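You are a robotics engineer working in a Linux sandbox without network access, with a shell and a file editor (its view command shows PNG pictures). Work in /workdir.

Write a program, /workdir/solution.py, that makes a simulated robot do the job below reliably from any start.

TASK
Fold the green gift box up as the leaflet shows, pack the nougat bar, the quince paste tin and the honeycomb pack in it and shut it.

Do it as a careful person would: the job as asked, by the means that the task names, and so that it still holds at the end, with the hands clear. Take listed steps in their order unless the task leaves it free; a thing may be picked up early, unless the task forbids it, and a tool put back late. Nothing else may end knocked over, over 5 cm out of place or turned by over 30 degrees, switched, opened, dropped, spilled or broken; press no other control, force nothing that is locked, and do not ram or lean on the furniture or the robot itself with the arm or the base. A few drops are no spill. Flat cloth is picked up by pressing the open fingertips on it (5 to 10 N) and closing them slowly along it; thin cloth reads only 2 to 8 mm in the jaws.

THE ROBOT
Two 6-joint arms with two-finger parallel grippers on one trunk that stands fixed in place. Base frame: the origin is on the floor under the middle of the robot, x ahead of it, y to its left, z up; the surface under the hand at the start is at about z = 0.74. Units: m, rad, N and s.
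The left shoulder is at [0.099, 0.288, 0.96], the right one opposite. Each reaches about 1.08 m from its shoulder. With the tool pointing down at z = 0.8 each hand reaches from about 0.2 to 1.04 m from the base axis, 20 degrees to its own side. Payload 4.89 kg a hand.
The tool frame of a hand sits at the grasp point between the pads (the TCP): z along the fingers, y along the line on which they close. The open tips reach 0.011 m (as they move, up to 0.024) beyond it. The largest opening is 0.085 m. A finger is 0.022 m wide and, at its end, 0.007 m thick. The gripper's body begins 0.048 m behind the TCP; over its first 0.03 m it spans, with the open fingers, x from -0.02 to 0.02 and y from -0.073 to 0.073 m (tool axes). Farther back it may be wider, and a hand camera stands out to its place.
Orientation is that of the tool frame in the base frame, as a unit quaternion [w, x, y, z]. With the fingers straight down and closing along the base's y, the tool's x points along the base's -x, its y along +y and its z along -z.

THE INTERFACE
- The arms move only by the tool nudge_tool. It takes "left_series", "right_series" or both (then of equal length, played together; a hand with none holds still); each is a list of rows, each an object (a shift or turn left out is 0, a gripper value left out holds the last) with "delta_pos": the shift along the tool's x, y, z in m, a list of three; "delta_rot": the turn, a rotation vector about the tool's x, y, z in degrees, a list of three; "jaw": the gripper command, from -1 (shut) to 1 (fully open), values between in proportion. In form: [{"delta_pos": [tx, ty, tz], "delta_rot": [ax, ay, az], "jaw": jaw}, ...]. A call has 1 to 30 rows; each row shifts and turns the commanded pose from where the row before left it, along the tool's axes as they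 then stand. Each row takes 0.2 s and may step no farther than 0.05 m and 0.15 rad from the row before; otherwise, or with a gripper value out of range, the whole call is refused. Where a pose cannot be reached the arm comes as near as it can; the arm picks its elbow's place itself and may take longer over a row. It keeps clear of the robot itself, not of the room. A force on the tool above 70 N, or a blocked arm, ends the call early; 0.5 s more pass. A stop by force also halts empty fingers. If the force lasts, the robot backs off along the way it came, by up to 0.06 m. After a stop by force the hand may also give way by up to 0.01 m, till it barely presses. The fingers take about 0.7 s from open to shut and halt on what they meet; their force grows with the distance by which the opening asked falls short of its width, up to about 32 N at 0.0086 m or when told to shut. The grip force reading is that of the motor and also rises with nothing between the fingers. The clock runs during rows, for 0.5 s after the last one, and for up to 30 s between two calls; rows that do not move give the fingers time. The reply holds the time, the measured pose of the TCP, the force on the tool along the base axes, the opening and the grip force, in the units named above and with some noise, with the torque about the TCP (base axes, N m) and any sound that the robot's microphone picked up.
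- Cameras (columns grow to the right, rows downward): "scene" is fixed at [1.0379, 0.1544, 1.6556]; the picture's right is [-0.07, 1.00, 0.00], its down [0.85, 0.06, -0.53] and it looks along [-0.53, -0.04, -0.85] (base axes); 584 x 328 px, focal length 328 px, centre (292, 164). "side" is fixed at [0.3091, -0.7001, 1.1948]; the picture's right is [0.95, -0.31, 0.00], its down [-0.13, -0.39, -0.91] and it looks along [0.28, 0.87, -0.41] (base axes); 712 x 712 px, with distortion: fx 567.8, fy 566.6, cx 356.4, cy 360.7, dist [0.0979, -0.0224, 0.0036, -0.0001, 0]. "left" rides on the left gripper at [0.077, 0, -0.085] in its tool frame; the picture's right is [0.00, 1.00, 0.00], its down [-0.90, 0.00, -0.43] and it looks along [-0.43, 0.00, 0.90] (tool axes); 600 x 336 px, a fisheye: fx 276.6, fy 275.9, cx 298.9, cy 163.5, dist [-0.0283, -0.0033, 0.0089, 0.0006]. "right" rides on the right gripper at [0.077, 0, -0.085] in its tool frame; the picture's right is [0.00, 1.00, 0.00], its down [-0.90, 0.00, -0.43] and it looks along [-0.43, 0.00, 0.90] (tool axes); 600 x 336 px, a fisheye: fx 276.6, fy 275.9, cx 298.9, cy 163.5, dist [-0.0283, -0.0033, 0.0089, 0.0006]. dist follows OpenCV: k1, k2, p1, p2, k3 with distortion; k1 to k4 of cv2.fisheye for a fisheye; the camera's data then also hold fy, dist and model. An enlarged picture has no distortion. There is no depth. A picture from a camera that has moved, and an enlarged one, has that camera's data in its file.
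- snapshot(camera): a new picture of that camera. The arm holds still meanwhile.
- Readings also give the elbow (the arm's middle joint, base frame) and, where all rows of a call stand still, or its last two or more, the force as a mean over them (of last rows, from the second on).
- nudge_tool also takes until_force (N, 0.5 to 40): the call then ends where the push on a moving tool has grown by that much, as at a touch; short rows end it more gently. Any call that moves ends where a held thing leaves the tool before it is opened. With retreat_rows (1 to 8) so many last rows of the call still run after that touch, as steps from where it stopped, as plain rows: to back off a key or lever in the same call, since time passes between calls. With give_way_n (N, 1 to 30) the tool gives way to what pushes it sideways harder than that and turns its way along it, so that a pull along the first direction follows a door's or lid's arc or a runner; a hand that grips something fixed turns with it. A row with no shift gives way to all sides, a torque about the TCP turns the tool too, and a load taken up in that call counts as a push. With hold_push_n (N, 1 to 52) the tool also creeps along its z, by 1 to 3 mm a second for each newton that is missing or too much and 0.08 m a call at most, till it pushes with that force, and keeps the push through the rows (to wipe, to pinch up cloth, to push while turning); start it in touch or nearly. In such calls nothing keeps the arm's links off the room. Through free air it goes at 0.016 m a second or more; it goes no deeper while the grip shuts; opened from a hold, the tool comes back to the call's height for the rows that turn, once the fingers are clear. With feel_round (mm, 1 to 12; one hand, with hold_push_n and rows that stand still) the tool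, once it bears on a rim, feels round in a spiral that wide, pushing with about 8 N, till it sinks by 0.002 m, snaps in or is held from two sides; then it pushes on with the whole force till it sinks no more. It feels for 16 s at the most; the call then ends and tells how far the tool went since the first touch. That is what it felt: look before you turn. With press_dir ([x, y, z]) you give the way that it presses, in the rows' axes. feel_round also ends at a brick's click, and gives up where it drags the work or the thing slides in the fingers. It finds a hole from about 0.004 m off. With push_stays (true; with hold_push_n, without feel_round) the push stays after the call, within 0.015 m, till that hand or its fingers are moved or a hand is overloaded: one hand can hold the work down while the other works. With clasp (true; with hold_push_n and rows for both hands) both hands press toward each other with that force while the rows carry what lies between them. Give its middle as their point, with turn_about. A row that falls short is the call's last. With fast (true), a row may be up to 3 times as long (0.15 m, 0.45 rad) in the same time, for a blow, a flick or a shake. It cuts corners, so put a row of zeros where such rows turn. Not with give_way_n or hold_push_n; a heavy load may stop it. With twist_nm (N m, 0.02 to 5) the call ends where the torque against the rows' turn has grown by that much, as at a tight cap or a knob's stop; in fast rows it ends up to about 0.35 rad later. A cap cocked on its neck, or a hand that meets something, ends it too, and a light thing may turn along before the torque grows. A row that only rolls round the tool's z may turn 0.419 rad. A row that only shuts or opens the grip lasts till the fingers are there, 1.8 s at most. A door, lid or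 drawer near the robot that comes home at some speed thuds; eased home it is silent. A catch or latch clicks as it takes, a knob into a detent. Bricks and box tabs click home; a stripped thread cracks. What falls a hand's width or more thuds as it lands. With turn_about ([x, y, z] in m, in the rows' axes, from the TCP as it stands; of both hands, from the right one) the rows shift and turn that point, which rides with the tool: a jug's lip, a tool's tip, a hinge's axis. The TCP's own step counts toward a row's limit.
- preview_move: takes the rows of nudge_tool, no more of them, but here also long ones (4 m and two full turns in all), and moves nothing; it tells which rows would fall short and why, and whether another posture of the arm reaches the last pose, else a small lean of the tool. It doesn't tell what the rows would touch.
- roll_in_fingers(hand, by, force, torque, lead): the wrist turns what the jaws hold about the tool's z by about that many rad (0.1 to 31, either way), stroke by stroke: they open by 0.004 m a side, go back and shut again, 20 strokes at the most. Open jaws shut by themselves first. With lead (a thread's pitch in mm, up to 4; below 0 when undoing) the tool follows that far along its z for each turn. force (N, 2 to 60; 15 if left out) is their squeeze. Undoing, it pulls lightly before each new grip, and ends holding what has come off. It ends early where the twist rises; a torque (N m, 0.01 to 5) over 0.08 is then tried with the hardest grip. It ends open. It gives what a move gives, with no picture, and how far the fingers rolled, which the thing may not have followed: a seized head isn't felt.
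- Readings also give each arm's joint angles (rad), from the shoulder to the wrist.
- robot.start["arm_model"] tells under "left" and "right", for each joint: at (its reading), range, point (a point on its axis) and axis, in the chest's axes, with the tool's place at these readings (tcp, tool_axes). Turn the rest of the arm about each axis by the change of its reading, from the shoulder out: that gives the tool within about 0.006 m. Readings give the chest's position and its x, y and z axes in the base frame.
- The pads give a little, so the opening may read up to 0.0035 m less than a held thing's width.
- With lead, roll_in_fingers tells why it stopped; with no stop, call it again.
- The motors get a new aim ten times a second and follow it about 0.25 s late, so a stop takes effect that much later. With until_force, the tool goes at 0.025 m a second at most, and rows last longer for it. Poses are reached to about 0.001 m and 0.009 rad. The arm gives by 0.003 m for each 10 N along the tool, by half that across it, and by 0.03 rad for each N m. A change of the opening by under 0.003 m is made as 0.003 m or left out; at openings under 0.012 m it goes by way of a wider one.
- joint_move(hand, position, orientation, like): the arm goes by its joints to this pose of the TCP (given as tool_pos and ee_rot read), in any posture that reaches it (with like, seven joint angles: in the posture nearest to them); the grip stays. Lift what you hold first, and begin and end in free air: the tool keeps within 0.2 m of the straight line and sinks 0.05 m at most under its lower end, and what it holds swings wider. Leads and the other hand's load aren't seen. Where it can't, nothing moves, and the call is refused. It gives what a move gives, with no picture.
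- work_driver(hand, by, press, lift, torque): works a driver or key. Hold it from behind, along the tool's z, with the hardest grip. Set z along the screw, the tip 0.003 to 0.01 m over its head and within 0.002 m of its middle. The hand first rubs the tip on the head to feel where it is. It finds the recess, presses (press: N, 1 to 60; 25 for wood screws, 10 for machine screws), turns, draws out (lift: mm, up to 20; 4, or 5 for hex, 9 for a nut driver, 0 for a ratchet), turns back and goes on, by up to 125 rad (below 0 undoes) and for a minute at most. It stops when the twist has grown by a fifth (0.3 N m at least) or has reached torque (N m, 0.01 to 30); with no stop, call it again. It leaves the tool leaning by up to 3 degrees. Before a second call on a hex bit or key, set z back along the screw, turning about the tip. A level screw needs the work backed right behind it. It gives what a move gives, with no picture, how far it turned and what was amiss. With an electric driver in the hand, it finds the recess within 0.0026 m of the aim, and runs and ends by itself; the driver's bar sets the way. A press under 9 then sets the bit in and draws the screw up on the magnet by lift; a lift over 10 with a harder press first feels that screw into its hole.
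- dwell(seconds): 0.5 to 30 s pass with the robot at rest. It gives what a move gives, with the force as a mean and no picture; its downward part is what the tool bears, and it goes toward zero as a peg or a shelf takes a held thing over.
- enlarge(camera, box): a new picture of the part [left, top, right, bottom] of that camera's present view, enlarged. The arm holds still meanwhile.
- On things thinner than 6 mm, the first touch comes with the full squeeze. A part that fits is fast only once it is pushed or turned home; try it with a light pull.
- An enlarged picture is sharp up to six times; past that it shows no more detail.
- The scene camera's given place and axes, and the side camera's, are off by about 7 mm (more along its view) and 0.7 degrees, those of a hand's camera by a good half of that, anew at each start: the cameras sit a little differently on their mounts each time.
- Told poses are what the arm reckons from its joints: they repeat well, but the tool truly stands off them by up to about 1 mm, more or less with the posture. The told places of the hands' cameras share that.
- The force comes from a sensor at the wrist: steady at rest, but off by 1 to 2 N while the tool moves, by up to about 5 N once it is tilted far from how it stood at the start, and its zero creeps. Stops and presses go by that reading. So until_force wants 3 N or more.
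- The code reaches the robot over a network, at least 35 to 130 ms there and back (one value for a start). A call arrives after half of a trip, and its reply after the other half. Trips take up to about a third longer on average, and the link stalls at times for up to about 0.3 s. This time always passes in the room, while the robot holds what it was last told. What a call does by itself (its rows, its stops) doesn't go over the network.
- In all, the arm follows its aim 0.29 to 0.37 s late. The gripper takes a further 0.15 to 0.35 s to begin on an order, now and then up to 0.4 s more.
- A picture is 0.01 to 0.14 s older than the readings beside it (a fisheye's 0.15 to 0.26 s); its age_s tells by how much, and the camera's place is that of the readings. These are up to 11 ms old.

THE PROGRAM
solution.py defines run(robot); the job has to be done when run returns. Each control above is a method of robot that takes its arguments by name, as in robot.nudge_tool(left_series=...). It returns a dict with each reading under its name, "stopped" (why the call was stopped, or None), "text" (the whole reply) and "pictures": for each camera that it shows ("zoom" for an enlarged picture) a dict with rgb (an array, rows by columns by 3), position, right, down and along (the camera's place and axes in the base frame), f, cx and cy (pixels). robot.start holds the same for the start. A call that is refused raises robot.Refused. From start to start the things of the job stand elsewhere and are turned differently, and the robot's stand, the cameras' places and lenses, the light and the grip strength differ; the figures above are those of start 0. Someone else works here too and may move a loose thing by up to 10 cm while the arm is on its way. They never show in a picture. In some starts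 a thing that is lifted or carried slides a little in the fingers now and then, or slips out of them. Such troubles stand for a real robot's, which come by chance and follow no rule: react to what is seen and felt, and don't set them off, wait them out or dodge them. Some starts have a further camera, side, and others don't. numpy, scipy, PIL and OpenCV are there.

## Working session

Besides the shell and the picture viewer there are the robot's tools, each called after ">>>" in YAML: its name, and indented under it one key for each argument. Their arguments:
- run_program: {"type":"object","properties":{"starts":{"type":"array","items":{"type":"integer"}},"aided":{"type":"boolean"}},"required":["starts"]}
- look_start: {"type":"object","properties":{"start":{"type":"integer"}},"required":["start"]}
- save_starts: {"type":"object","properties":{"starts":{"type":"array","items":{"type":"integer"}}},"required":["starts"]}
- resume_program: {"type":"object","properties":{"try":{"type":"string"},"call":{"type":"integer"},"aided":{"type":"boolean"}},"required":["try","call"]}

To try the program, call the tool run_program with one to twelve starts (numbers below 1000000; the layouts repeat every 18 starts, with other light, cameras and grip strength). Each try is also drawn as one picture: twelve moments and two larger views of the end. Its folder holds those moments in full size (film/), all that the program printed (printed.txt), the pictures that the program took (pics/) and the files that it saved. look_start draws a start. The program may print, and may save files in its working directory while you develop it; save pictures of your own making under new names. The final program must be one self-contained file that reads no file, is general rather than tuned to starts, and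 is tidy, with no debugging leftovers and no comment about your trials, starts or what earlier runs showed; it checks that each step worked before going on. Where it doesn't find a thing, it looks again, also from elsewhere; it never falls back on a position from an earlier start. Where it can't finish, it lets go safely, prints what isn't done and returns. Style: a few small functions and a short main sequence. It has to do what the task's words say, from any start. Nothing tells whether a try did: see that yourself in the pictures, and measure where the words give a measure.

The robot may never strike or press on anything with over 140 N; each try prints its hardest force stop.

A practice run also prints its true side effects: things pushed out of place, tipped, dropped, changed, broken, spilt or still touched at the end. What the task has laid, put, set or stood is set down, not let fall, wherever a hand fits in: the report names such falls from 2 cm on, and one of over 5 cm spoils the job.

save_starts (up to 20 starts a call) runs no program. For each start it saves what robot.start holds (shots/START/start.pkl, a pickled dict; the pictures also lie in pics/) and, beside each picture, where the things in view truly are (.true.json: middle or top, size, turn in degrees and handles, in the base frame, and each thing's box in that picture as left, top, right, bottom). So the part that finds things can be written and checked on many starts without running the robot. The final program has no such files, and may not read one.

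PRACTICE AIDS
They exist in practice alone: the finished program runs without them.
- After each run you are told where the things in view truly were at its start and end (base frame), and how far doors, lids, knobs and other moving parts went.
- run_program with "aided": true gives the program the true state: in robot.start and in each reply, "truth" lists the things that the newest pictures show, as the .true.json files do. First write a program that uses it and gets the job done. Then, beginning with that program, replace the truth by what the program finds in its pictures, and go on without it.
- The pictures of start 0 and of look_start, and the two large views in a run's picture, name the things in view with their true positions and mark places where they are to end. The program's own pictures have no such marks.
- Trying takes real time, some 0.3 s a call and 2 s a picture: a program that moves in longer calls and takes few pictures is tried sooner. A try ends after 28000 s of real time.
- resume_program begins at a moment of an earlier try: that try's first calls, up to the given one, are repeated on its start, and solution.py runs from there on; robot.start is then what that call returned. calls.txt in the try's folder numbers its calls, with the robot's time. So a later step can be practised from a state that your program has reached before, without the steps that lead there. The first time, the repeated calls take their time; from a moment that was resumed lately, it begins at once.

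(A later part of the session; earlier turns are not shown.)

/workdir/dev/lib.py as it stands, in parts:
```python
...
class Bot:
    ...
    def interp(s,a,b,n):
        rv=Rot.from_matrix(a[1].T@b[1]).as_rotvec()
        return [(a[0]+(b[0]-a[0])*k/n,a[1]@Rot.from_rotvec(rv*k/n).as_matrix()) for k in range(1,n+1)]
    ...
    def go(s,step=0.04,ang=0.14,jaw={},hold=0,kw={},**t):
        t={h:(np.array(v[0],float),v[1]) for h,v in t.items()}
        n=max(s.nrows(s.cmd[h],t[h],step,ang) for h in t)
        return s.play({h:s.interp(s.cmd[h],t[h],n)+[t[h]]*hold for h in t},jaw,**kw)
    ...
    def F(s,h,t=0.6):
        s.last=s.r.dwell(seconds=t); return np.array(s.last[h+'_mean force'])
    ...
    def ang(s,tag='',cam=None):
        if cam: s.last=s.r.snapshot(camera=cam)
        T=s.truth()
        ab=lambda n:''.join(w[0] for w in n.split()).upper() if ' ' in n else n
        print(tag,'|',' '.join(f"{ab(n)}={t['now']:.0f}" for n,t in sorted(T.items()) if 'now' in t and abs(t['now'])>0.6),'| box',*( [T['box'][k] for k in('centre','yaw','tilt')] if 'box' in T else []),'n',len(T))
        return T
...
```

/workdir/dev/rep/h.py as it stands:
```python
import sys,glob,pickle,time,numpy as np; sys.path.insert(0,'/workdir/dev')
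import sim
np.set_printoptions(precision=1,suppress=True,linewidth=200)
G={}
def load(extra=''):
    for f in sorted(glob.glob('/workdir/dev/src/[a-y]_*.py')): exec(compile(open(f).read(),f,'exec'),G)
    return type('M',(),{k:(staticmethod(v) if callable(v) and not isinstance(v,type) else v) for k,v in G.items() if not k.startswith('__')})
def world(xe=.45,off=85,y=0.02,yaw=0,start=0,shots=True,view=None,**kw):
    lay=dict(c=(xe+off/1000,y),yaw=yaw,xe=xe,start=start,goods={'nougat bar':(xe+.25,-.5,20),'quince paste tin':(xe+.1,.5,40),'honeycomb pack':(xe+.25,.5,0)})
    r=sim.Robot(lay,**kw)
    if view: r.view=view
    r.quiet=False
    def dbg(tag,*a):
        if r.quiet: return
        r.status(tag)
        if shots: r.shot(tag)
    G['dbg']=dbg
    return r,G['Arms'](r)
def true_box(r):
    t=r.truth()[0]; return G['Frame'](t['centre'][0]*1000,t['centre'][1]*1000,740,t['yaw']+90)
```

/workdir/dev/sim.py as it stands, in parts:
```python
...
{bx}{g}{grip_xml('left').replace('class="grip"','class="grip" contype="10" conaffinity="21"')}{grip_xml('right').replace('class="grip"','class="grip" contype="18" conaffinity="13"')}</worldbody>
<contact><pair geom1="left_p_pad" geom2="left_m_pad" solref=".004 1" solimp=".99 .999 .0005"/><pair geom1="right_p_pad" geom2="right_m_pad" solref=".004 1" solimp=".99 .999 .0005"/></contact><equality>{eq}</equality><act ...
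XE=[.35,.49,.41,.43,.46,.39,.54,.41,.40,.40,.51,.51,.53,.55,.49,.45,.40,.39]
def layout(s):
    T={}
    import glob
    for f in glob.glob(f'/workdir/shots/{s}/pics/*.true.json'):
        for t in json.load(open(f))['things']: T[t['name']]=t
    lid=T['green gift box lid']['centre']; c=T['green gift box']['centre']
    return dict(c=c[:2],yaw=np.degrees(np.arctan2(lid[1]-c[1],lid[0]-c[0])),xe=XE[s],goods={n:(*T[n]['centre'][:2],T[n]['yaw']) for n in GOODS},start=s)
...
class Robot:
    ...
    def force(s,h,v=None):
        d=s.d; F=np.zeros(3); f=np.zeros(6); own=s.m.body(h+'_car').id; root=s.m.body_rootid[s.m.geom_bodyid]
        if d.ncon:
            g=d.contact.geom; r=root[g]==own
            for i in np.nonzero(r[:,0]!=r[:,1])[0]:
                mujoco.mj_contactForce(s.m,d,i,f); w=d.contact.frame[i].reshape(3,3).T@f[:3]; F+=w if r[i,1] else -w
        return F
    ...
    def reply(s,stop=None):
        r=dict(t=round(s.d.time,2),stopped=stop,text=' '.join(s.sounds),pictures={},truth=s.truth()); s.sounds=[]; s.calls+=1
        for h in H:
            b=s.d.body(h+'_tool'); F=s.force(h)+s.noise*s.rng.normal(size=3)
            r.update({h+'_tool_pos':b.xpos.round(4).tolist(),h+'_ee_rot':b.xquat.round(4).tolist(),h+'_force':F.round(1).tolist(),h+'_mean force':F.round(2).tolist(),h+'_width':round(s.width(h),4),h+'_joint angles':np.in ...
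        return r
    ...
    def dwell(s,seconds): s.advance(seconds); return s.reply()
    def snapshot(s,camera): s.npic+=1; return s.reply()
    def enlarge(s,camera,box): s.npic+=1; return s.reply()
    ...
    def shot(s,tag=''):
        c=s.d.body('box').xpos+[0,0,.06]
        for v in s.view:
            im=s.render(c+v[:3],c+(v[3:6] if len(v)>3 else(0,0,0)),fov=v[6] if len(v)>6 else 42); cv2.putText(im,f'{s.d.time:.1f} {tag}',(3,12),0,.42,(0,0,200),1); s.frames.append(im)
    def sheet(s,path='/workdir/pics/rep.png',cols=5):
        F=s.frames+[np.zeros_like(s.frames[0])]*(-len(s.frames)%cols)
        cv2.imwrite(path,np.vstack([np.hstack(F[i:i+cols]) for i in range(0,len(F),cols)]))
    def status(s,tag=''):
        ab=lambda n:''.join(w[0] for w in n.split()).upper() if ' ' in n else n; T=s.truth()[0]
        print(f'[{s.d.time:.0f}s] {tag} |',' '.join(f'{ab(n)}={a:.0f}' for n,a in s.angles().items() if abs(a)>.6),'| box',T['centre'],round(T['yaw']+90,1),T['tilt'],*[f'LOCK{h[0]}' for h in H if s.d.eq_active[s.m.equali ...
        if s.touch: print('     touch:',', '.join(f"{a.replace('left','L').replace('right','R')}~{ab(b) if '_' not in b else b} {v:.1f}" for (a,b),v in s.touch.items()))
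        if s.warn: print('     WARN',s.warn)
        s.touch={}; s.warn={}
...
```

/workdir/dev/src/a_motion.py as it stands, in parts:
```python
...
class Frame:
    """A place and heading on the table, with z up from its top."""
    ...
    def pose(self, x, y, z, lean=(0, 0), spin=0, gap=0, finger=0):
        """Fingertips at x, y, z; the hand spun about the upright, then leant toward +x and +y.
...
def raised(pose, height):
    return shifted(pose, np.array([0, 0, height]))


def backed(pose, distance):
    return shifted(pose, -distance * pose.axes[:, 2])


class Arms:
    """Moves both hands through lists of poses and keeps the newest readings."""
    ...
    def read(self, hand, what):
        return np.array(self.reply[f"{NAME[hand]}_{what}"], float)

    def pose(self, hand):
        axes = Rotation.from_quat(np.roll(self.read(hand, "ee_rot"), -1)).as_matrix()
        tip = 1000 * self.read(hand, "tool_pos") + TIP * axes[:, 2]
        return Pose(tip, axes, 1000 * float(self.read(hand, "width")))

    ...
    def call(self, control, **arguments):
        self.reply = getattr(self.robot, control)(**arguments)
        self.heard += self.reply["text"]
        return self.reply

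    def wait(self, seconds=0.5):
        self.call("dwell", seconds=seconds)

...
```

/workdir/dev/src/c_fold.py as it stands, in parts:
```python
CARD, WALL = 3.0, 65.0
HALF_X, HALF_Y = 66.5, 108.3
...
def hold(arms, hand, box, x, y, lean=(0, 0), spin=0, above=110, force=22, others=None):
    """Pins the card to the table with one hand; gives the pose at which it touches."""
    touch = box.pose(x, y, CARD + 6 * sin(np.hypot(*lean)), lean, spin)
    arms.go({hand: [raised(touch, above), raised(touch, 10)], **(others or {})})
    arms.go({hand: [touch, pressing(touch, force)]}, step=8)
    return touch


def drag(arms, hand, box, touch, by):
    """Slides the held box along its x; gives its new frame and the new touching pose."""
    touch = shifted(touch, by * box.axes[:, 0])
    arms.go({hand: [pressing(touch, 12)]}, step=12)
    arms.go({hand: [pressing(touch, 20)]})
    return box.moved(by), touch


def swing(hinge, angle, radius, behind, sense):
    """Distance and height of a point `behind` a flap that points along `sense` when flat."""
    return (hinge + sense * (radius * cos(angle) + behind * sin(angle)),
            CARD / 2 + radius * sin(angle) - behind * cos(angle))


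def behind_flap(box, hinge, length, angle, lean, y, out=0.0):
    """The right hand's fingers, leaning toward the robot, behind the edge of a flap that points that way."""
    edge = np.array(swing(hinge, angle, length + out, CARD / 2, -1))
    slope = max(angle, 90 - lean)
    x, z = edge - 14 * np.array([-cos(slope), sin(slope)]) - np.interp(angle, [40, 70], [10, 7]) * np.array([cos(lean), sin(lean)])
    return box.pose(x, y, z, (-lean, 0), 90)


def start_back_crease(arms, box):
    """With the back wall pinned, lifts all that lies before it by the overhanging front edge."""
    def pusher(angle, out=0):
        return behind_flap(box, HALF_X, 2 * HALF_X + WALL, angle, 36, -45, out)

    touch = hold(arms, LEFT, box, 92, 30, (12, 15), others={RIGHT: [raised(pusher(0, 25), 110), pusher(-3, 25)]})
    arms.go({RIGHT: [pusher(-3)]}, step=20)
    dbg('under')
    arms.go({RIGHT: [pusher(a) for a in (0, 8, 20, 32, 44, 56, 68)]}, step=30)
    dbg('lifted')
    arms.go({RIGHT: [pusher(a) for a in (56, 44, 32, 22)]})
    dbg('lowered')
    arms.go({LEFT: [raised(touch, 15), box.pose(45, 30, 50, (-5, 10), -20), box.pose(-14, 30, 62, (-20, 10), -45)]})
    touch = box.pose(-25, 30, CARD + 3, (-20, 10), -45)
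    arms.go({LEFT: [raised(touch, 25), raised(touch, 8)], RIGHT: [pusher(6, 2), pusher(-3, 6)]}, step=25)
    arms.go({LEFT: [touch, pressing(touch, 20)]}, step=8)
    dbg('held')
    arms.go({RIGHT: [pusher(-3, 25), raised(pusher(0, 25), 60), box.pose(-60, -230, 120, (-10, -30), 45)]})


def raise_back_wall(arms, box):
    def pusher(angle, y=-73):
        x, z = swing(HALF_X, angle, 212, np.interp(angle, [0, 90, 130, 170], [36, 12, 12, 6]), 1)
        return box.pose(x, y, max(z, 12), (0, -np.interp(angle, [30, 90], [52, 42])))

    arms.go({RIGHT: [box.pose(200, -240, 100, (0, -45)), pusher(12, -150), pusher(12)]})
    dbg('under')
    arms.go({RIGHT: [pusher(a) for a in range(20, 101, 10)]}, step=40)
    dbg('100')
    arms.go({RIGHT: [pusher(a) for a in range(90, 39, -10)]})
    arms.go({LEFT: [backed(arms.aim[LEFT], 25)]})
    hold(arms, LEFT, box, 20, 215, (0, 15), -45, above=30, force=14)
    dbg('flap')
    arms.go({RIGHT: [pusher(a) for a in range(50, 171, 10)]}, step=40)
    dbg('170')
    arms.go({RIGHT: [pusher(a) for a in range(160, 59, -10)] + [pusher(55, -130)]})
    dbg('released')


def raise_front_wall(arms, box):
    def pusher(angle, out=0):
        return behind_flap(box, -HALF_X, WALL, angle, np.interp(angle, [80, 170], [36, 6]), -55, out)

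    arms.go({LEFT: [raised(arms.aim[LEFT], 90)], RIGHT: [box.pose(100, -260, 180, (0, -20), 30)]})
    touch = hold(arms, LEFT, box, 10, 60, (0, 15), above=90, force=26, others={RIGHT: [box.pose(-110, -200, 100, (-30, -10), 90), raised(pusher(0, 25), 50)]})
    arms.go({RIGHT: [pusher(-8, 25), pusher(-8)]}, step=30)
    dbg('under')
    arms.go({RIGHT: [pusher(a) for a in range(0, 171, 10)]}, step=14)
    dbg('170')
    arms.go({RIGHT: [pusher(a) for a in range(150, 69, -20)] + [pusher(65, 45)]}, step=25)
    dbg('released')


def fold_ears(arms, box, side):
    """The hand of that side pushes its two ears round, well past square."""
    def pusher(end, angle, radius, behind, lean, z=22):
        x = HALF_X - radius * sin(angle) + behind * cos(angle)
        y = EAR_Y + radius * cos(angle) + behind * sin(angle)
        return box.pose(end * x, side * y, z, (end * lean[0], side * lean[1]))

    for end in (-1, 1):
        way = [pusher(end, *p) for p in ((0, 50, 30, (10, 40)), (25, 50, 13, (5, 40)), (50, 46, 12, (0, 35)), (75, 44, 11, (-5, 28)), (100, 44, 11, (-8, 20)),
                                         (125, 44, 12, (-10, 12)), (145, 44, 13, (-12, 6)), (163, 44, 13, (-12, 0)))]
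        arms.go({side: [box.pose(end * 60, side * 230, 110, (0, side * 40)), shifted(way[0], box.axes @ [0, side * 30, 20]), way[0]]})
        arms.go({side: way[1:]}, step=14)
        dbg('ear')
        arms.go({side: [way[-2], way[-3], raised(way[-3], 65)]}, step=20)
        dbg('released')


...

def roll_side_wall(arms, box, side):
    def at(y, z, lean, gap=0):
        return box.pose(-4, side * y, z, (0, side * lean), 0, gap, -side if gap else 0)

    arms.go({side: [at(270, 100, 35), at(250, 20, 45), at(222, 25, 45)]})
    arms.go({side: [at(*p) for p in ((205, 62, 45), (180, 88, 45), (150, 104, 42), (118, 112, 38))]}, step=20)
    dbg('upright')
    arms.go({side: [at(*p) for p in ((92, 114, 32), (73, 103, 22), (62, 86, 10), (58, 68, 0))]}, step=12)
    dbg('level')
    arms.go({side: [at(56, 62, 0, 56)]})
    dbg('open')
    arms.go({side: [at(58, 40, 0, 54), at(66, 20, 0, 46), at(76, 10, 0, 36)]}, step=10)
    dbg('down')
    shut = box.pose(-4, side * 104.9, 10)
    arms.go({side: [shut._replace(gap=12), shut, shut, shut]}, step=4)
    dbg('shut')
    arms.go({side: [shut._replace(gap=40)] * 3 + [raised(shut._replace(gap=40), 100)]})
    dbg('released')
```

View /workdir/pics/rep.png

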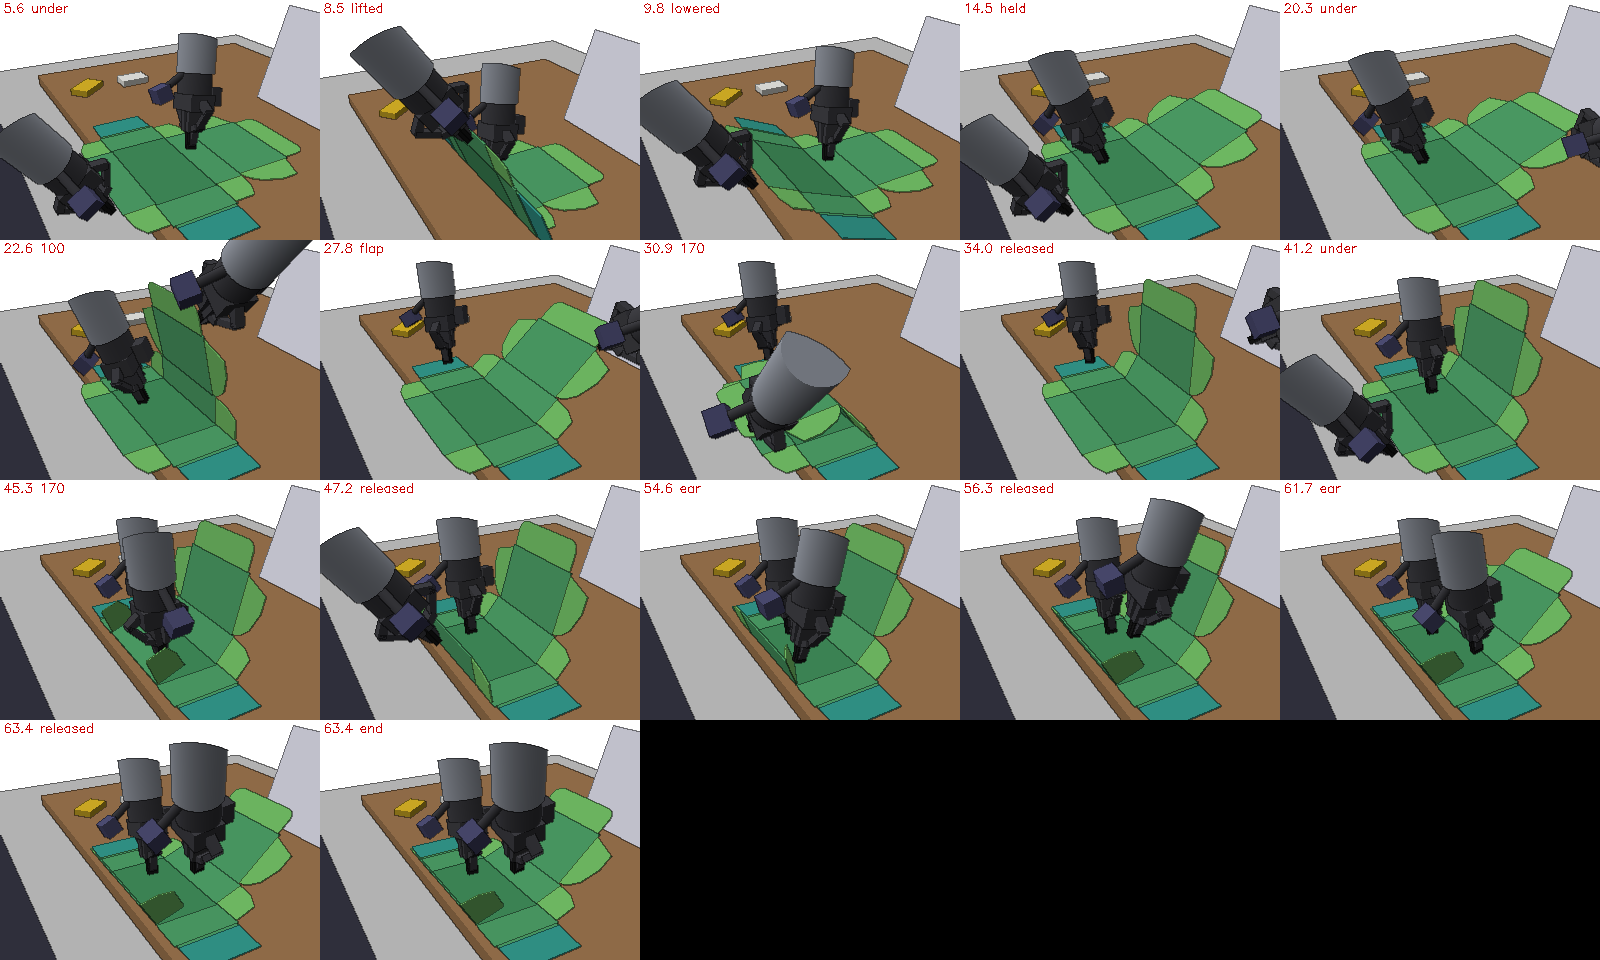

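```bash
cd /workdir && python3 - <<'EOF'
s=open('dev/src/c_fold.py').read()
a=s.index("    arms.go({RIGHT: [pusher(a) for a in range(20, 101, 10)]}"); b=s.index("def raise_front_wall")
s=s[:a]+'''    arms.go({RIGHT: [pusher(a) for a in range(20, 121, 10)] + [pusher(126)]}, step=40)
    dbg('126')
    arms.go({RIGHT: [pusher(a) for a in range(110, 49, -10)] + [pusher(45, -130)]})
    dbg('released')


'''+s[b:]
s=s.replace("(-20, 10), -45)","(-33, 12), -90)").replace("box.pose(45, 30, 50, (-5, 10), -20), box.pose(-14, 30, 62,","box.pose(45, 45, 55, (-5, 14), -40), box.pose(-12, 60, 68,").replace("touch = box.pose(-25, 30, CARD + 3,","touch = box.pose(-22, 60, CARD + 5,")
s=s.replace("angle, 36, -45, out)","angle, 34, -55, out)").replace("pusher(0, 25)","pusher(0, 18)").replace("pusher(-3, 25)","pusher(-2, 18)").replace("pusher(-3","pusher(-2").replace("pusher(-8, 25), pusher(-8)","pusher(-5, 18), pusher(-5)").replace("[80, 170], [36, 6]","[80, 170], [34, 6]")
s=s.replace("def raise_front_wall(arms, box):","def raise_front_wall(arms, box, most=122):")
s=s.replace("range(0, 171, 10)]}, step=14)","np.linspace(0, most, 13)]}, step=14)").replace("for a in range(150, 69, -20)] + [pusher(65, 45)]","for a in np.linspace(most, 50, 5)] + [pusher(45, 35)]")
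s=s.replace("arms.go({LEFT: [raised(arms.aim[LEFT], 90)], RIGHT: [box.pose(100, -260, 180, (0, -20), 30)]})","arms.go({LEFT: [raised(arms.aim[LEFT], 20)], RIGHT: [box.pose(100, -260, 150, (0, -20), 30)]})").replace("(0, 15), above=90, force=26","(0, 15), above=20, force=26")
a=s.index("def fold_ears"); b=s.index("def roll_side_wall")
s=s[:a]+'''def fold_ear(arms, box, side, end):
    """The hand of that side pushes the ear at that end round, well past square."""
    def at(x, y, lean_x, lean_y, z=9):
        return box.pose(end * x, side * y, z, (end * lean_x, side * lean_y))

    arms.go({side: [at(80, 250, 5, 40, 90), at(116, 215, 10, 40, 14), at(116, 146, 10, 40)]})
    arms.go({side: [at(*p) for p in ((80, 146, 10, 40), (58, 150, 5, 36), (38, 142, 0, 26), (24, 122, -3, 16), (20, 98, -3, 8), (28, 76, -3, 4), (43, 64, -3, 0))]}, step=14)
    dbg('ear')
    arms.go({side: [at(28, 76, -3, 4), at(12, 100, -3, 8), at(10, 135, 0, 20, 20), at(10, 170, 0, 30, 90)]}, step=25)
    dbg('released')


def push_wall_up(arms, box, side, end):
    def at(x, z):
        return box.pose(end * x, side * 85, z, (end * 25, side * 35))

    arms.go({side: [box.pose(end * 120, side * 200, 60, (end * 25, side * 35)), at(135, 30)]})
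    arms.go({side: [at(100, 40), at(80, 45)]}, step=14)
    dbg('up')
    arms.go({side: [at(125, 35), box.pose(end * 120, side * 200, 60, (end * 25, side * 35))]})
    dbg('released')


def raise_side_wall(arms, box, side):
    def pusher(angle, x=-50):
        y, z = swing(HALF_Y, angle, 50, np.interp(angle, [0, 45, 90], [30, 20, 12.5]), 1)
        return box.pose(x, side * y, z, (-42, 0), -90 * side)

    arms.go({side: [box.pose(-60, side * 220, 110, (-20, side * 20), -45 * side), box.pose(-100, side * 165, 30, (-42, 0), -90 * side), pusher(0, -95), pusher(0, -56)]})
    dbg('under')
    arms.go({side: [pusher(a, -56 + a / 12) for a in range(10, 91, 10)]}, step=12)
    dbg('up')
    arms.go({side: [pusher(a) for a in (70, 50, 35)] + [pusher(30, -95), raised(pusher(30, -110), 80)]}, step=25)
    dbg('released')


'''+s[b:]
open('dev/src/c_fold.py','w').write(s)
EOF
cat > dev/rep/t1.py <<'EOF'
from h import *
M=load(); r,arms=world(xe=.35,off=94,view=[(-.35,-.55,.45,.0,0,.02,40)]); B=lambda:true_box(r); L,R=1,-1
try:
    r.quiet=True
    M.start_back_crease(arms,B()); M.raise_back_wall(arms,B()); M.raise_front_wall(arms,B()); r.quiet=False; G['dbg']('walls')
    M.fold_ear(arms,B(),R,-1); M.fold_ear(arms,B(),R,1)
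    arms.go({L:[M.raised(arms.aim[L],120),B().pose(0,220,120,(0,30))]})
    t=M.hold(arms,R,B(),-5,-45,(0,-10),above=110)
    M.fold_ear(arms,B(),L,-1); M.fold_ear(arms,B(),L,1)
    b,t=M.drag(arms,R,B(),t,-52)
    M.raise_side_wall(arms,B(),L)
finally: r.status('end'); r.shot('end'); r.sheet(cols=5)
EOF
cd dev/rep && time python3 t1.py 2>&1 | cut -c1-330
```

```text
[39s] walls | FW=60 BW=44 lid=-1 | box [0.446, 0.0196, 0.7415] 0.8 0.0
     touch: L_pad~BW 28.5, R_bracket~FW 5.5, L_pad~box 27.1, R_bracket~TF 1.8, R_pad~TF 1.6, R_pad~FW 5.0
[47s] ear | FW=28 BW=40 lid=-1 RFE=161 | box [0.4502, 0.0206, 0.7415] 3.9 0.0
     touch: L_pad~box 27.5, R_pad~RFE 26.0, R_knuckle~RFE 28.7, R_link~RFE 17.9, R_coupler~RFE 12.1
     WARN {'reach right': (np.float64(0.014), [0.329, -0.177, 0.769], [-0.21, 0.53, 2.86, 3.43, 0.85, -0.22])}
[50s] released | FW=30 BW=39 lid=-1 RFE=84 | box [0.4503, 0.0204, 0.7415] 3.9 0.0
     touch: L_pad~box 26.6, R_pad~RFE 1.0, R_link~RFE 6.1
[55s] ear | FW=32 BW=38 lid=-1 RFE=81 RBE=145 RLW=64 | box [0.4519, 0.0255, 0.7415] 5.2 0.0
     touch: L_pad~box 30.8, R_pad~RBE 20.1, R_bracket~RBE 3.5, R_knuckle~RBE 22.5, R_link~RBE 27.8, R_coupler~RBE 14.6, R_back~RLW 22.3, L_back~LLW 4.1
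[57s] released | FW=32 BW=38 lid=-1 RFE=80 RBE=75 RLW=62 | box [0.4518, 0.025, 0.7415] 5.2 0.0
     touch: L_pad~box 26.1, R_pad~RBE 0.6, R_link~RBE 3.9
[68s] ear | FW=29 BW=36 lid=-1 LFE=161 RFE=77 RBE=71 RLW=55 | box [0.4557, 0.0234, 0.7415] 1.7 0.0
     touch: R_pad~box 26.5, L_pad~LFE 23.2, L_bracket~LFE 2.2, L_knuckle~LFE 25.3, L_link~LFE 18.0, L_coupler~LFE 12.1
     WARN {'reach left': (np.float64(0.011), [0.342, 0.177, 0.766], [-0.19, 0.65, 2.86, 3.66, 0.86, -0.05])}
[70s] released | FW=29 BW=36 lid=-1 LFE=84 RFE=76 RBE=70 RLW=54 | box [0.4557, 0.0235, 0.7415] 1.7 0.0
     touch: R_pad~box 22.4, L_pad~LFE 0.7, L_link~LFE 5.6
[76s] ear | FW=31 BW=50 LFE=81 LBE=141 LLW=64 RFE=74 RBE=69 RLW=51 | box [0.4602, 0.0147, 0.7415] -2.4 0.0
     touch: R_pad~box 29.4, L_pad~LBE 20.1, L_bracket~LBE 3.7, L_knuckle~LBE 20.1, L_link~LBE 15.1, L_coupler~LBE 12.6, L_back~LLW 16.4
[78s] released | FW=32 BW=48 LFE=80 LBE=72 LLW=62 RFE=74 RBE=68 RLW=51 | box [0.4601, 0.0149, 0.7415] -2.4 0.0
     touch: R_pad~box 22.2, L_bracket~LBE 0.5, L_link~LBE 1.4
[84s] end | FW=33 BW=36 lid=-1 LFE=78 LBE=70 LLW=58 RFE=72 RBE=66 RLW=48 | box [0.4096, 0.0178, 0.7415] -2.8 0.0
     touch: R_pad~box 31.7, L_pad~table 82.2
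     WARN {'reach left': (np.float64(0.006), [0.309, 0.195, 0.798], [0.52, 0.7, 2.86, 4.2, 1.84, -1.08]), 'low left fore': [0.183, 0.336, 0.847], 'low left w1': [0.117, 0.228, 0.847], 'low left w2': [0.117, 0.228, 0.847]}
Traceback (most recent call last):
  File "/workdir/dev/rep/t1.py", line 11, in <module>
    M.raise_side_wall(arms,B(),L)
    ~~~~~~~~~~~~~~~~~^^^^^^^^^^^^
  File "/workdir/dev/src/c_fold.py", line 112, in raise_side_wall
    arms.go({side: [box.pose(-60, side * 220, 110, (-20, side * 20), -45 * side), box.pose(-100, side * 165, 30, (-42, 0), -90 * side), pusher(0, -95), pusher(0, -56)]})
    ~~~~~~~^^^^^^^^^^^^^^^^^^^^^^^^^^^^^^^^^^^^^^^^^^^^^^^^^^^^^^^^^^^^^^^^^^^^^^^^^^^^^^^^^^^^^^^^^^^^^^^^^^^^^^^^^^^^^^^^^^^^^^^^^^^^^^^^^^^^^^^^^^^^^^^^^^^^^^^^^^^^^^
  File "/workdir/dev/src/a_motion.py", line 129, in go
    raise Trouble(f"a move was stopped: {self.reply['stopped']}")
Trouble: a move was stopped: force
real	0m11.021s
user	0m10.974s
sys	0m0.107s
```

View /workdir/pics/rep.png

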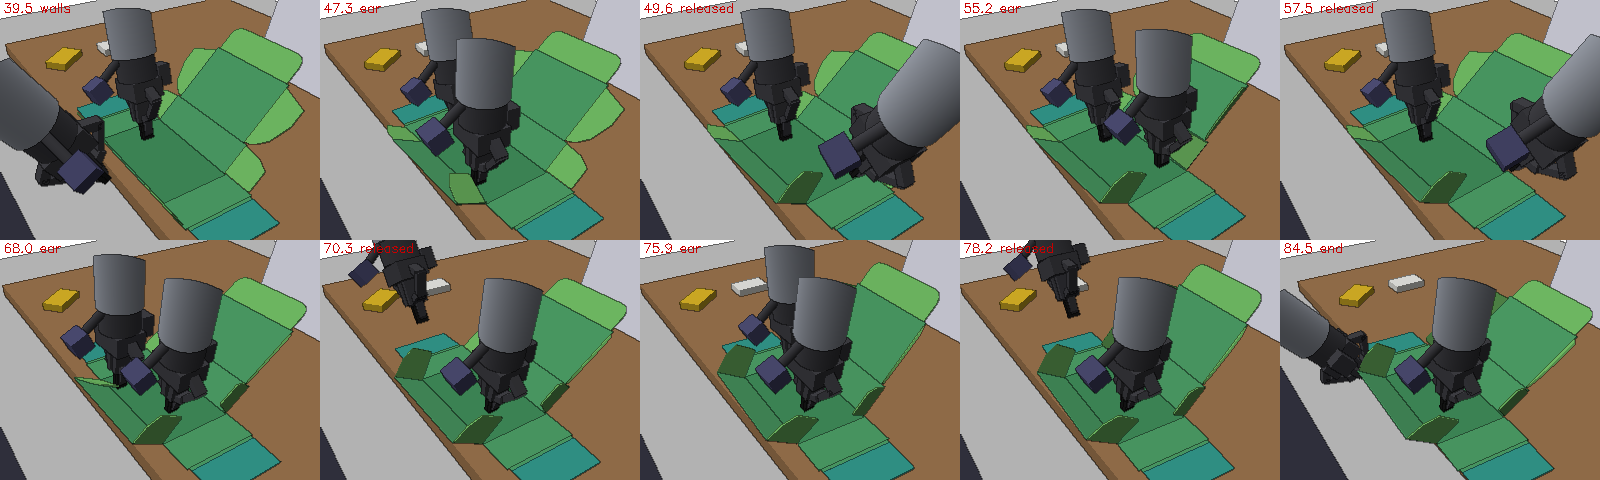

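```bash
cd /workdir; sed -n '13,60p' runs/006_start0/printed.txt | cut -d'|' -f1,2 | paste - - - | cut -c1-200
```

```text
cmd 0 Fn 0.00 Fr -0.19 | FW=13 	cmd 45 Fn -4.92 Fr -2.17 | FW=48 	cmd 60 Fn -4.33 Fr -2.34 | FW=59 
cmd 50 Fn -2.15 Fr -1.55 | FW=52 	cmd 40 Fn -1.31 Fr 0.63 | FW=43 	cmd 30 Fn -0.75 Fr 0.21 | FW=33 
cmd 20 Fn 0.27 Fr -0.39 | FW=30 	cmd 90 Fn -4.49 Fr -0.16 | FW=83 	cmd 80 Fn -1.98 Fr -0.16 | FW=76 
cmd 70 Fn -1.33 Fr -1.09 | FW=67 	cmd 60 Fn -0.88 Fr -0.99 | FW=60 	cmd 50 Fn -0.38 Fr -0.03 | FW=51 
cmd 40 Fn -0.02 Fr 0.36 | FW=44 	cmd 110 Fn -4.74 Fr 0.69 | FW=102 	cmd 90 Fn -1.00 Fr -1.23 | FW=84 
cmd 80 Fn -1.38 Fr -0.95 | FW=76 	cmd 70 Fn -0.88 Fr 0.02 | FW=67 	cmd 60 Fn -0.58 Fr -0.78 | FW=59 
cmd 130 Fn -4.25 Fr 1.06 | FW=123 	cmd 110 Fn -1.05 Fr -1.68 | FW=103 	cmd 100 Fn -0.58 Fr -1.37 | FW=94 
cmd 90 Fn -0.48 Fr -1.08 | FW=84 	cmd 80 Fn 0.08 Fr -0.50 | FW=76 	wait | FW=76 
wait | FW=76 	wait | FW=76 	
```

```bash
cd /workdir && cat > dev/dbg.py <<'EOF'
np.set_printoptions(precision=1, suppress=True, linewidth=200)
XE=[350,490,410,430,460,390,540,410,400,400,510,510,530,550,490,450,400,390]
ARMS=[]
def things(arms): return {t['name'].replace('green gift box ','').replace('green gift box','box'):t for t in arms.reply.get('truth',[])}
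def tbox(arms):
    t=things(arms)['box']; return Frame(t['centre'][0]*1000,t['centre'][1]*1000,740,t['yaw']+90)
def angle_of(arms,n): return things(arms).get(n,{}).get('now',np.nan)
def real_dbg(tag):
    arms=ARMS[0]; T=things(arms); ab=lambda n:''.join(w[0] for w in n.split()).upper() if ' ' in n else n
    snd=re.findall(r'[^.\n]*(?:click|thud|crack|sound|heard)[^.\n]*',arms.heard); arms.heard=''
    print(f"[{arms.reply['t']:.0f}s] {tag} |",' '.join(f"{ab(n)}={t['now']:.0f}" for n,t in sorted(T.items()) if 'now' in t and abs(t['now'])>0.6),'|',*([T['box']['centre'],T['box']['yaw']+90,T['box']['tilt']] if 'box' in T else []),'L',arms.force(LEFT),'R',arms.force(RIGHT),*snd)
def zoom(arms,P,half=170,cam='side'):
    pic=arms.robot.start.get('pictures',{}).get(cam)
    if pic is None: return
    Q=(np.array(P)/1000-pic['position'])@np.column_stack([pic['right'],pic['down'],pic['along']])
    u,v=pic['cx']+pic['f']*Q[0]/Q[2],pic['cy']+pic['f']*Q[1]/Q[2]; w=pic['f']*half/1000/Q[2]; H,W=pic['rgb'].shape[:2]; hh=w*H/W
    keep=arms.reply
    arms.robot.enlarge(camera=cam,box=[int(max(0,u-w)),int(max(0,v-hh)),int(min(W,u+w)),int(min(H,v+hh))]); arms.call('snapshot',camera='scene')
EOF
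cat > dev/e5.py <<'EOF'
def place(arms,box,x):
    t=hold(arms,LEFT,box,40,10,force=14,others={RIGHT:[box.pose(-60,-260,200)]})
    box,t=drag(arms,LEFT,box,t,x-box.origin[0]); dbg('placed'); arms.go({LEFT:[raised(t,15)]}); return tbox(arms)
def expA(arms,box,kind):
    def P(angle,out=0): return behind_flap(box,-HALF_X,WALL,angle,np.interp(angle,[80,170],[34,12]),-55,out)
    hold(arms,LEFT,box,22,60,(0,15),above=20,force=26,others={RIGHT:[box.pose(-110,-200,100,(-30,-10),90),raised(P(0,18),50)]})
    arms.go({RIGHT:[P(-5,18),P(-5)]},step=30); now=[0]
    def arc(a,t=0.5):
        arms.go({RIGHT:[P(k) for k in np.linspace(now[0],a,int(abs(a-now[0])/15)+2)[1:]]},step=18); now[0]=a
        if t:
            arms.wait(t); F=box.axes.T@arms.force(RIGHT); dbg(f'cmd {a} Fn {F[0]*sin(a)+F[2]*cos(a):.2f}')
        else: dbg(f'cmd {a}')
    if kind==0:
        arc(120); arc(40)
        r=angle_of(arms,'front wall')
        for d in(0,4,8,14,24,36): arc(round(r+d))
        arc(35); zoom(arms,box.world([-60,0,30]))
        def I(a):
            x,z=swing(-HALF_X,a,52,-13,-1); return box.pose(x,-60,z,(8,-15))
        arms.go({RIGHT:[P(35,30),raised(P(35,30),70),raised(I(100),45),I(100),I(r+12)]})
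        for d in(8,0,-5,-12,-25,12):
            arms.go({RIGHT:[I(r+d)]},step=10); arms.wait(); F=box.axes.T@arms.force(RIGHT); dbg(f'rev {r+d} Fn {F[0]*sin(r+d)+F[2]*cos(r+d):.2f}')
        arms.go({RIGHT:[raised(I(100),45),raised(P(20,30),80),P(15,30),P(15)]}); now[0]=15
        arc(92,0); arc(35,0); arc(145,0); zoom(arms,box.world([-60,0,30])); arc(50,0)
    else:
        arc(92,0); arc(25,0); arc(92,8); arc(25,0)
        for k in range(2): arc(92,0); arc(25,0)
        for a in(110,125,140,155,170):
            arc(a)
            if a==170: zoom(arms,box.world([-60,0,30]))
            arc(a*.4,0)
        arms.wait(3); dbg('end')
def expB(arms,box):
    start_back_crease(arms,box); raise_back_wall(arms,tbox(arms)); raise_front_wall(arms,tbox(arms)); zoom(arms,box.world([0,0,50]),220); dbg('walls')
    fold_ear(arms,tbox(arms),RIGHT,-1); zoom(arms,box.world([0,0,50]),220); dbg('ear')
def expC(arms,box):
    side=RIGHT
    def lifter(angle,bite,hinge=175,length=68):
        y,z=swing(hinge,angle,length-bite,1.5,1); return box.pose(0,side*(y+PAD),z,spin=90)
    t=hold(arms,LEFT,box,0,-122,(0,35),-90,force=24,others={RIGHT:[raised(lifter(0,-8),100),raised(lifter(0,-8),8)]})
    arms.go({side:[raised(lifter(0,-8),-0.7)]},step=5); dbg('down')
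    for b in(0,2,4.5): arms.go({side:[raised(lifter(0,b),-0.7)]},step=5); dbg(f'bite {b}')
    arms.go({side:[lifter(a,4.5) for a in(3,8,15)]},step=8); dbg('15')
    arms.go({side:[lifter(a,4.5) for a in(25,35,45,60)]},step=12); dbg('60')
    def at(y,z,lean,gap=0): return box.pose(-4,side*y,z,(0,side*lean),0,gap,-side if gap else 0)
    arms.go({side:[lifter(58,-25),at(262,40,45),at(250,12,45),at(222,12,45)]}); dbg('under')
    arms.go({side:[at(205,36,45),at(182,48,40),at(165,48,30)]},step=14); dbg('over')
    arms.go({LEFT:[backed(t,15)]}); t=hold(arms,LEFT,box,0,-5,(0,20),-90,force=24,above=15)
    arms.go({side:[at(145,38,15),at(133,24,5),at(130,12,0)]},step=12); dbg('flat'); zoom(arms,box.world([0,-130,30]),130)
    arms.go({side:[at(140,36,5),at(170,55,15),at(215,45,20)]},step=25); dbg('rest')
    def corner(a,bite): y,z=swing(HALF_Y,a,70-bite,1.5,1); return box.pose(0,side*(y+PAD),z+1,(0,side*(8+a/3)),90)
    arms.go({side:[raised(corner(0,-22),10),corner(0,-10)]}); arms.go({side:[corner(0,4)]},step=5); dbg('bite')
    arms.go({side:[corner(a,4) for a in(4,10,20,35,50,70)]},step=12); dbg('70')
    arms.go({side:[corner(68,-30),at(200,30,45),at(165,12,45)]}); dbg('rest')
    arms.go({side:[at(135,35,42),at(118,50,35),at(116,70,25),at(90,88,15),at(62,86,5),at(58,68,0)]},step=12); dbg('level'); zoom(arms,box.world([0,-130,30]),130)
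    arms.go({side:[at(56,62,0,66)]}); dbg('open')
    arms.go({side:[at(58,40,0,62),at(66,20,0,50),at(76,10,0,38)]},step=10); dbg('down')
    shut=box.pose(-4,side*104.9,10)
    for g in(24,16,10,0): arms.go({side:[shut._replace(gap=g)]*2}); dbg(f'gap {g} {arms.pose(side).gap:.1f}')
    arms.go({side:[shut._replace(gap=40)]*3+[raised(shut._replace(gap=40),100)]}); dbg('released'); zoom(arms,box.world([0,-130,30]),130); dbg('end')
def run(robot):
    global dbg
    arms=Arms(robot); ARMS.append(arms)
    if 'dbg' not in globals(): dbg=real_dbg
    box=tbox(arms); x=box.origin[0]
    k=0 if x<470 else 11 if box.origin[1]<-20 and abs(box.yaw+3)<1.5 else 3 if box.origin[1]<0 else 15
    k=getattr(robot,'kind',k); print('kind',k,box.origin,box.yaw)
    try:
        if k==0: arms.go({LEFT:[box.pose(22,60,120)]}); expA(arms,box,0)
        elif k==15: expA(arms,place(arms,box,XE[15]+94),1)
        elif k==11: expB(arms,place(arms,box,XE[11]+94))
        else: expC(arms,box)
    except Trouble as e: print('TROUBLE',e); dbg('end')
EOF
cat > dev/rep/t3.py <<'EOF'
from h import *
M=load()
for f in('dbg','e5'): exec(open(f'/workdir/dev/{f}.py').read(),G)
k=int(sys.argv[1]); lay=sim.layout(k); print(lay['c'],lay['yaw']); r=sim.Robot(lay); r.kind=k; r.view=[(-.4,-.25,.2,0,-.1,0,40)]
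def dbg(tag): r.status(tag); r.shot(tag)
G['dbg']=dbg
try: G['run'](r)
finally: r.sheet(cols=6)
EOF
cd dev/rep; for k in 0 15; do python3 t3.py $k 2>&1 | grep -v '^ *touch: L_pad~box [0-9.]*\(, R_\(pad\|bracket\)~FW [0-9.]*\)*$' | cut -c1-110 | head -14; done; python3 t3.py 3 2>&1 | cut -c1-200
```

```text
[0.45, 0.082] 5.8263420295557715
kind 0 [450.  82. 740.] 5.799999999999997
[11s] cmd 120 Fn -3.66 | FW=117 | box [0.4512, 0.0816, 0.7415] 6.3 0.0
[14s] cmd 40 Fn 0.00 | FW=59 | box [0.4512, 0.0817, 0.7415] 6.4 0.0
[15s] cmd 59 Fn -0.85 | FW=60 | box [0.4511, 0.0817, 0.7415] 6.4 0.0
[16s] cmd 63 Fn -0.91 | FW=64 | box [0.4511, 0.0817, 0.7415] 6.5 0.0
[17s] cmd 67 Fn -1.04 | FW=67 | box [0.4512, 0.0816, 0.7415] 6.6 0.0
[19s] cmd 73 Fn -1.24 | FW=72 | box [0.4512, 0.0815, 0.7415] 6.6 0.0
[20s] cmd 83 Fn -1.82 | FW=80 | box [0.4513, 0.0814, 0.7415] 6.7 0.0
[21s] cmd 95 Fn -2.45 | FW=92 | box [0.4516, 0.0813, 0.7415] 6.8 0.0
[23s] cmd 35 Fn 0.00 | FW=59 | box [0.4516, 0.0814, 0.7415] 6.8 0.0
[28s] rev 66.96982121224082 Fn 0.00 | FW=54 | box [0.4515, 0.0814, 0.7415] 7.0 0.0
[30s] rev 58.96982121224081 Fn 0.00 | FW=53 | box [0.4515, 0.0814, 0.7415] 7.0 0.0
[31s] rev 53.96982121224081 Fn 0.00 | FW=52 | box [0.4514, 0.0814, 0.7415] 7.0 0.0
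Traceback (most recent call last):
  File "/workdir/dev/rep/t3.py", line 4, in <module>
    k=int(sys.argv[1]); lay=sim.layout(k); print(lay['c'],lay['yaw']); r=sim.Robot(lay); r.kind=k; r.view=[(-.
                            ~~~~~~~~~~^^^
  File "/workdir/dev/sim.py", line 92, in layout
    lid=T['green gift box lid']['centre']; c=T['green gift box']['centre']
        ~^^^^^^^^^^^^^^^^^^^^^^
KeyError: 'green gift box lid'
[0.648, -0.067] -7.016501744722909
kind 3 [650.  -58.6 740. ] -8.5
[6s] down | RFE=1 | box [0.4536, -0.2397, 0.7415] 25.6 0.0
     touch: tuck flap~leaflet 3548.1, L inner wall~HP 3.3, L_pad~lid 34.0, R_pad~RBE 11.0
[7s] bite 0 | RFE=1 | box [0.4536, -0.2396, 0.7415] 25.6 0.0
     touch: L_pad~lid 33.5, R_pad~RBE 14.1
[7s] bite 2 | RFE=1 | box [0.4536, -0.2396, 0.7415] 25.6 0.0
     touch: L_pad~lid 33.1, R_pad~RBE 12.9
[8s] bite 4.5 | RFE=1 | box [0.4536, -0.2396, 0.7415] 25.6 0.0
     touch: L_pad~lid 33.4, R_pad~RBE 14.8
[9s] 15 |  | box [0.4536, -0.2395, 0.7415] 25.6 0.0
     touch: L_pad~lid 33.0, R_pad~RBE 6.0
[11s] 60 |  | box [0.4536, -0.2395, 0.7415] 25.6 0.0
     touch: L_pad~lid 32.9
[14s] under |  | box [0.4536, -0.2394, 0.7415] 25.6 0.0
     touch: L_pad~lid 32.8
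[16s] over |  | box [0.4536, -0.2394, 0.7415] 25.6 0.0
     touch: L_pad~lid 32.8
[21s] flat |  | box [0.4538, -0.2387, 0.7416] 25.6 0.1
     touch: L_pad~lid 24.6, L_pad~TF 6.3
[23s] rest |  | box [0.4537, -0.2386, 0.7416] 25.6 0.1
     touch: L_pad~lid 24.3, L_pad~TF 6.4
[27s] bite |  | box [0.4537, -0.2383, 0.7415] 25.6 0.0
     touch: L_pad~lid 24.2, L_pad~TF 6.4, R_pad~BW 11.1, R_pad~RLW 6.3, R_pad~lid 13.1
[29s] 70 |  | box [0.4535, -0.2383, 0.7416] 25.6 0.1
     touch: L_pad~lid 23.9, R_pad~lid 4.9, L_pad~TF 6.3
[32s] rest |  | box [0.4534, -0.2382, 0.7416] 25.5 0.1
     touch: L_pad~lid 24.5, L_pad~TF 6.0
[36s] level | ROW=1 | box [0.4533, -0.238, 0.7416] 25.5 0.1
     touch: L_pad~lid 53.0, L_pad~TF 9.3, L_back~right_p_coupler 40.9
     WARN {'arms w3-w3': np.float64(0.029)}
[37s] open |  | box [0.4533, -0.2379, 0.7416] 25.5 0.2
     touch: L_pad~lid 31.8, L_pad~TF 7.0, L_back~right_p_coupler 9.2
[38s] down |  | box [0.4532, -0.2379, 0.7416] 25.5 0.1
     touch: L_pad~lid 31.2, L_pad~TF 7.1, L_back~right_p_coupler 22.2
[39s] gap 24 22.5 |  | box [0.4531, -0.238, 0.7416] 25.5 0.1
     touch: L_pad~lid 24.3, L_pad~TF 6.4
[40s] gap 16 14.3 |  | box [0.4529, -0.238, 0.7416] 25.5 0.2
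     touch: L_pad~lid 23.5, L_pad~TF 5.9
[41s] gap 10 8.1 |  | box [0.4528, -0.238, 0.7415] 25.5 0.1
     touch: L_pad~lid 23.9, L_pad~TF 6.3
[42s] gap 0 0.6 |  | box [0.4527, -0.238, 0.7416] 25.5 0.1
     touch: L_pad~lid 23.8, L_pad~TF 6.6
[44s] released |  | box [0.4526, -0.238, 0.7416] 25.5 0.1
     touch: L_pad~lid 24.2, L_pad~TF 6.6
[44s] end |  | box [0.4526, -0.238, 0.7416] 25.5 0.1
```

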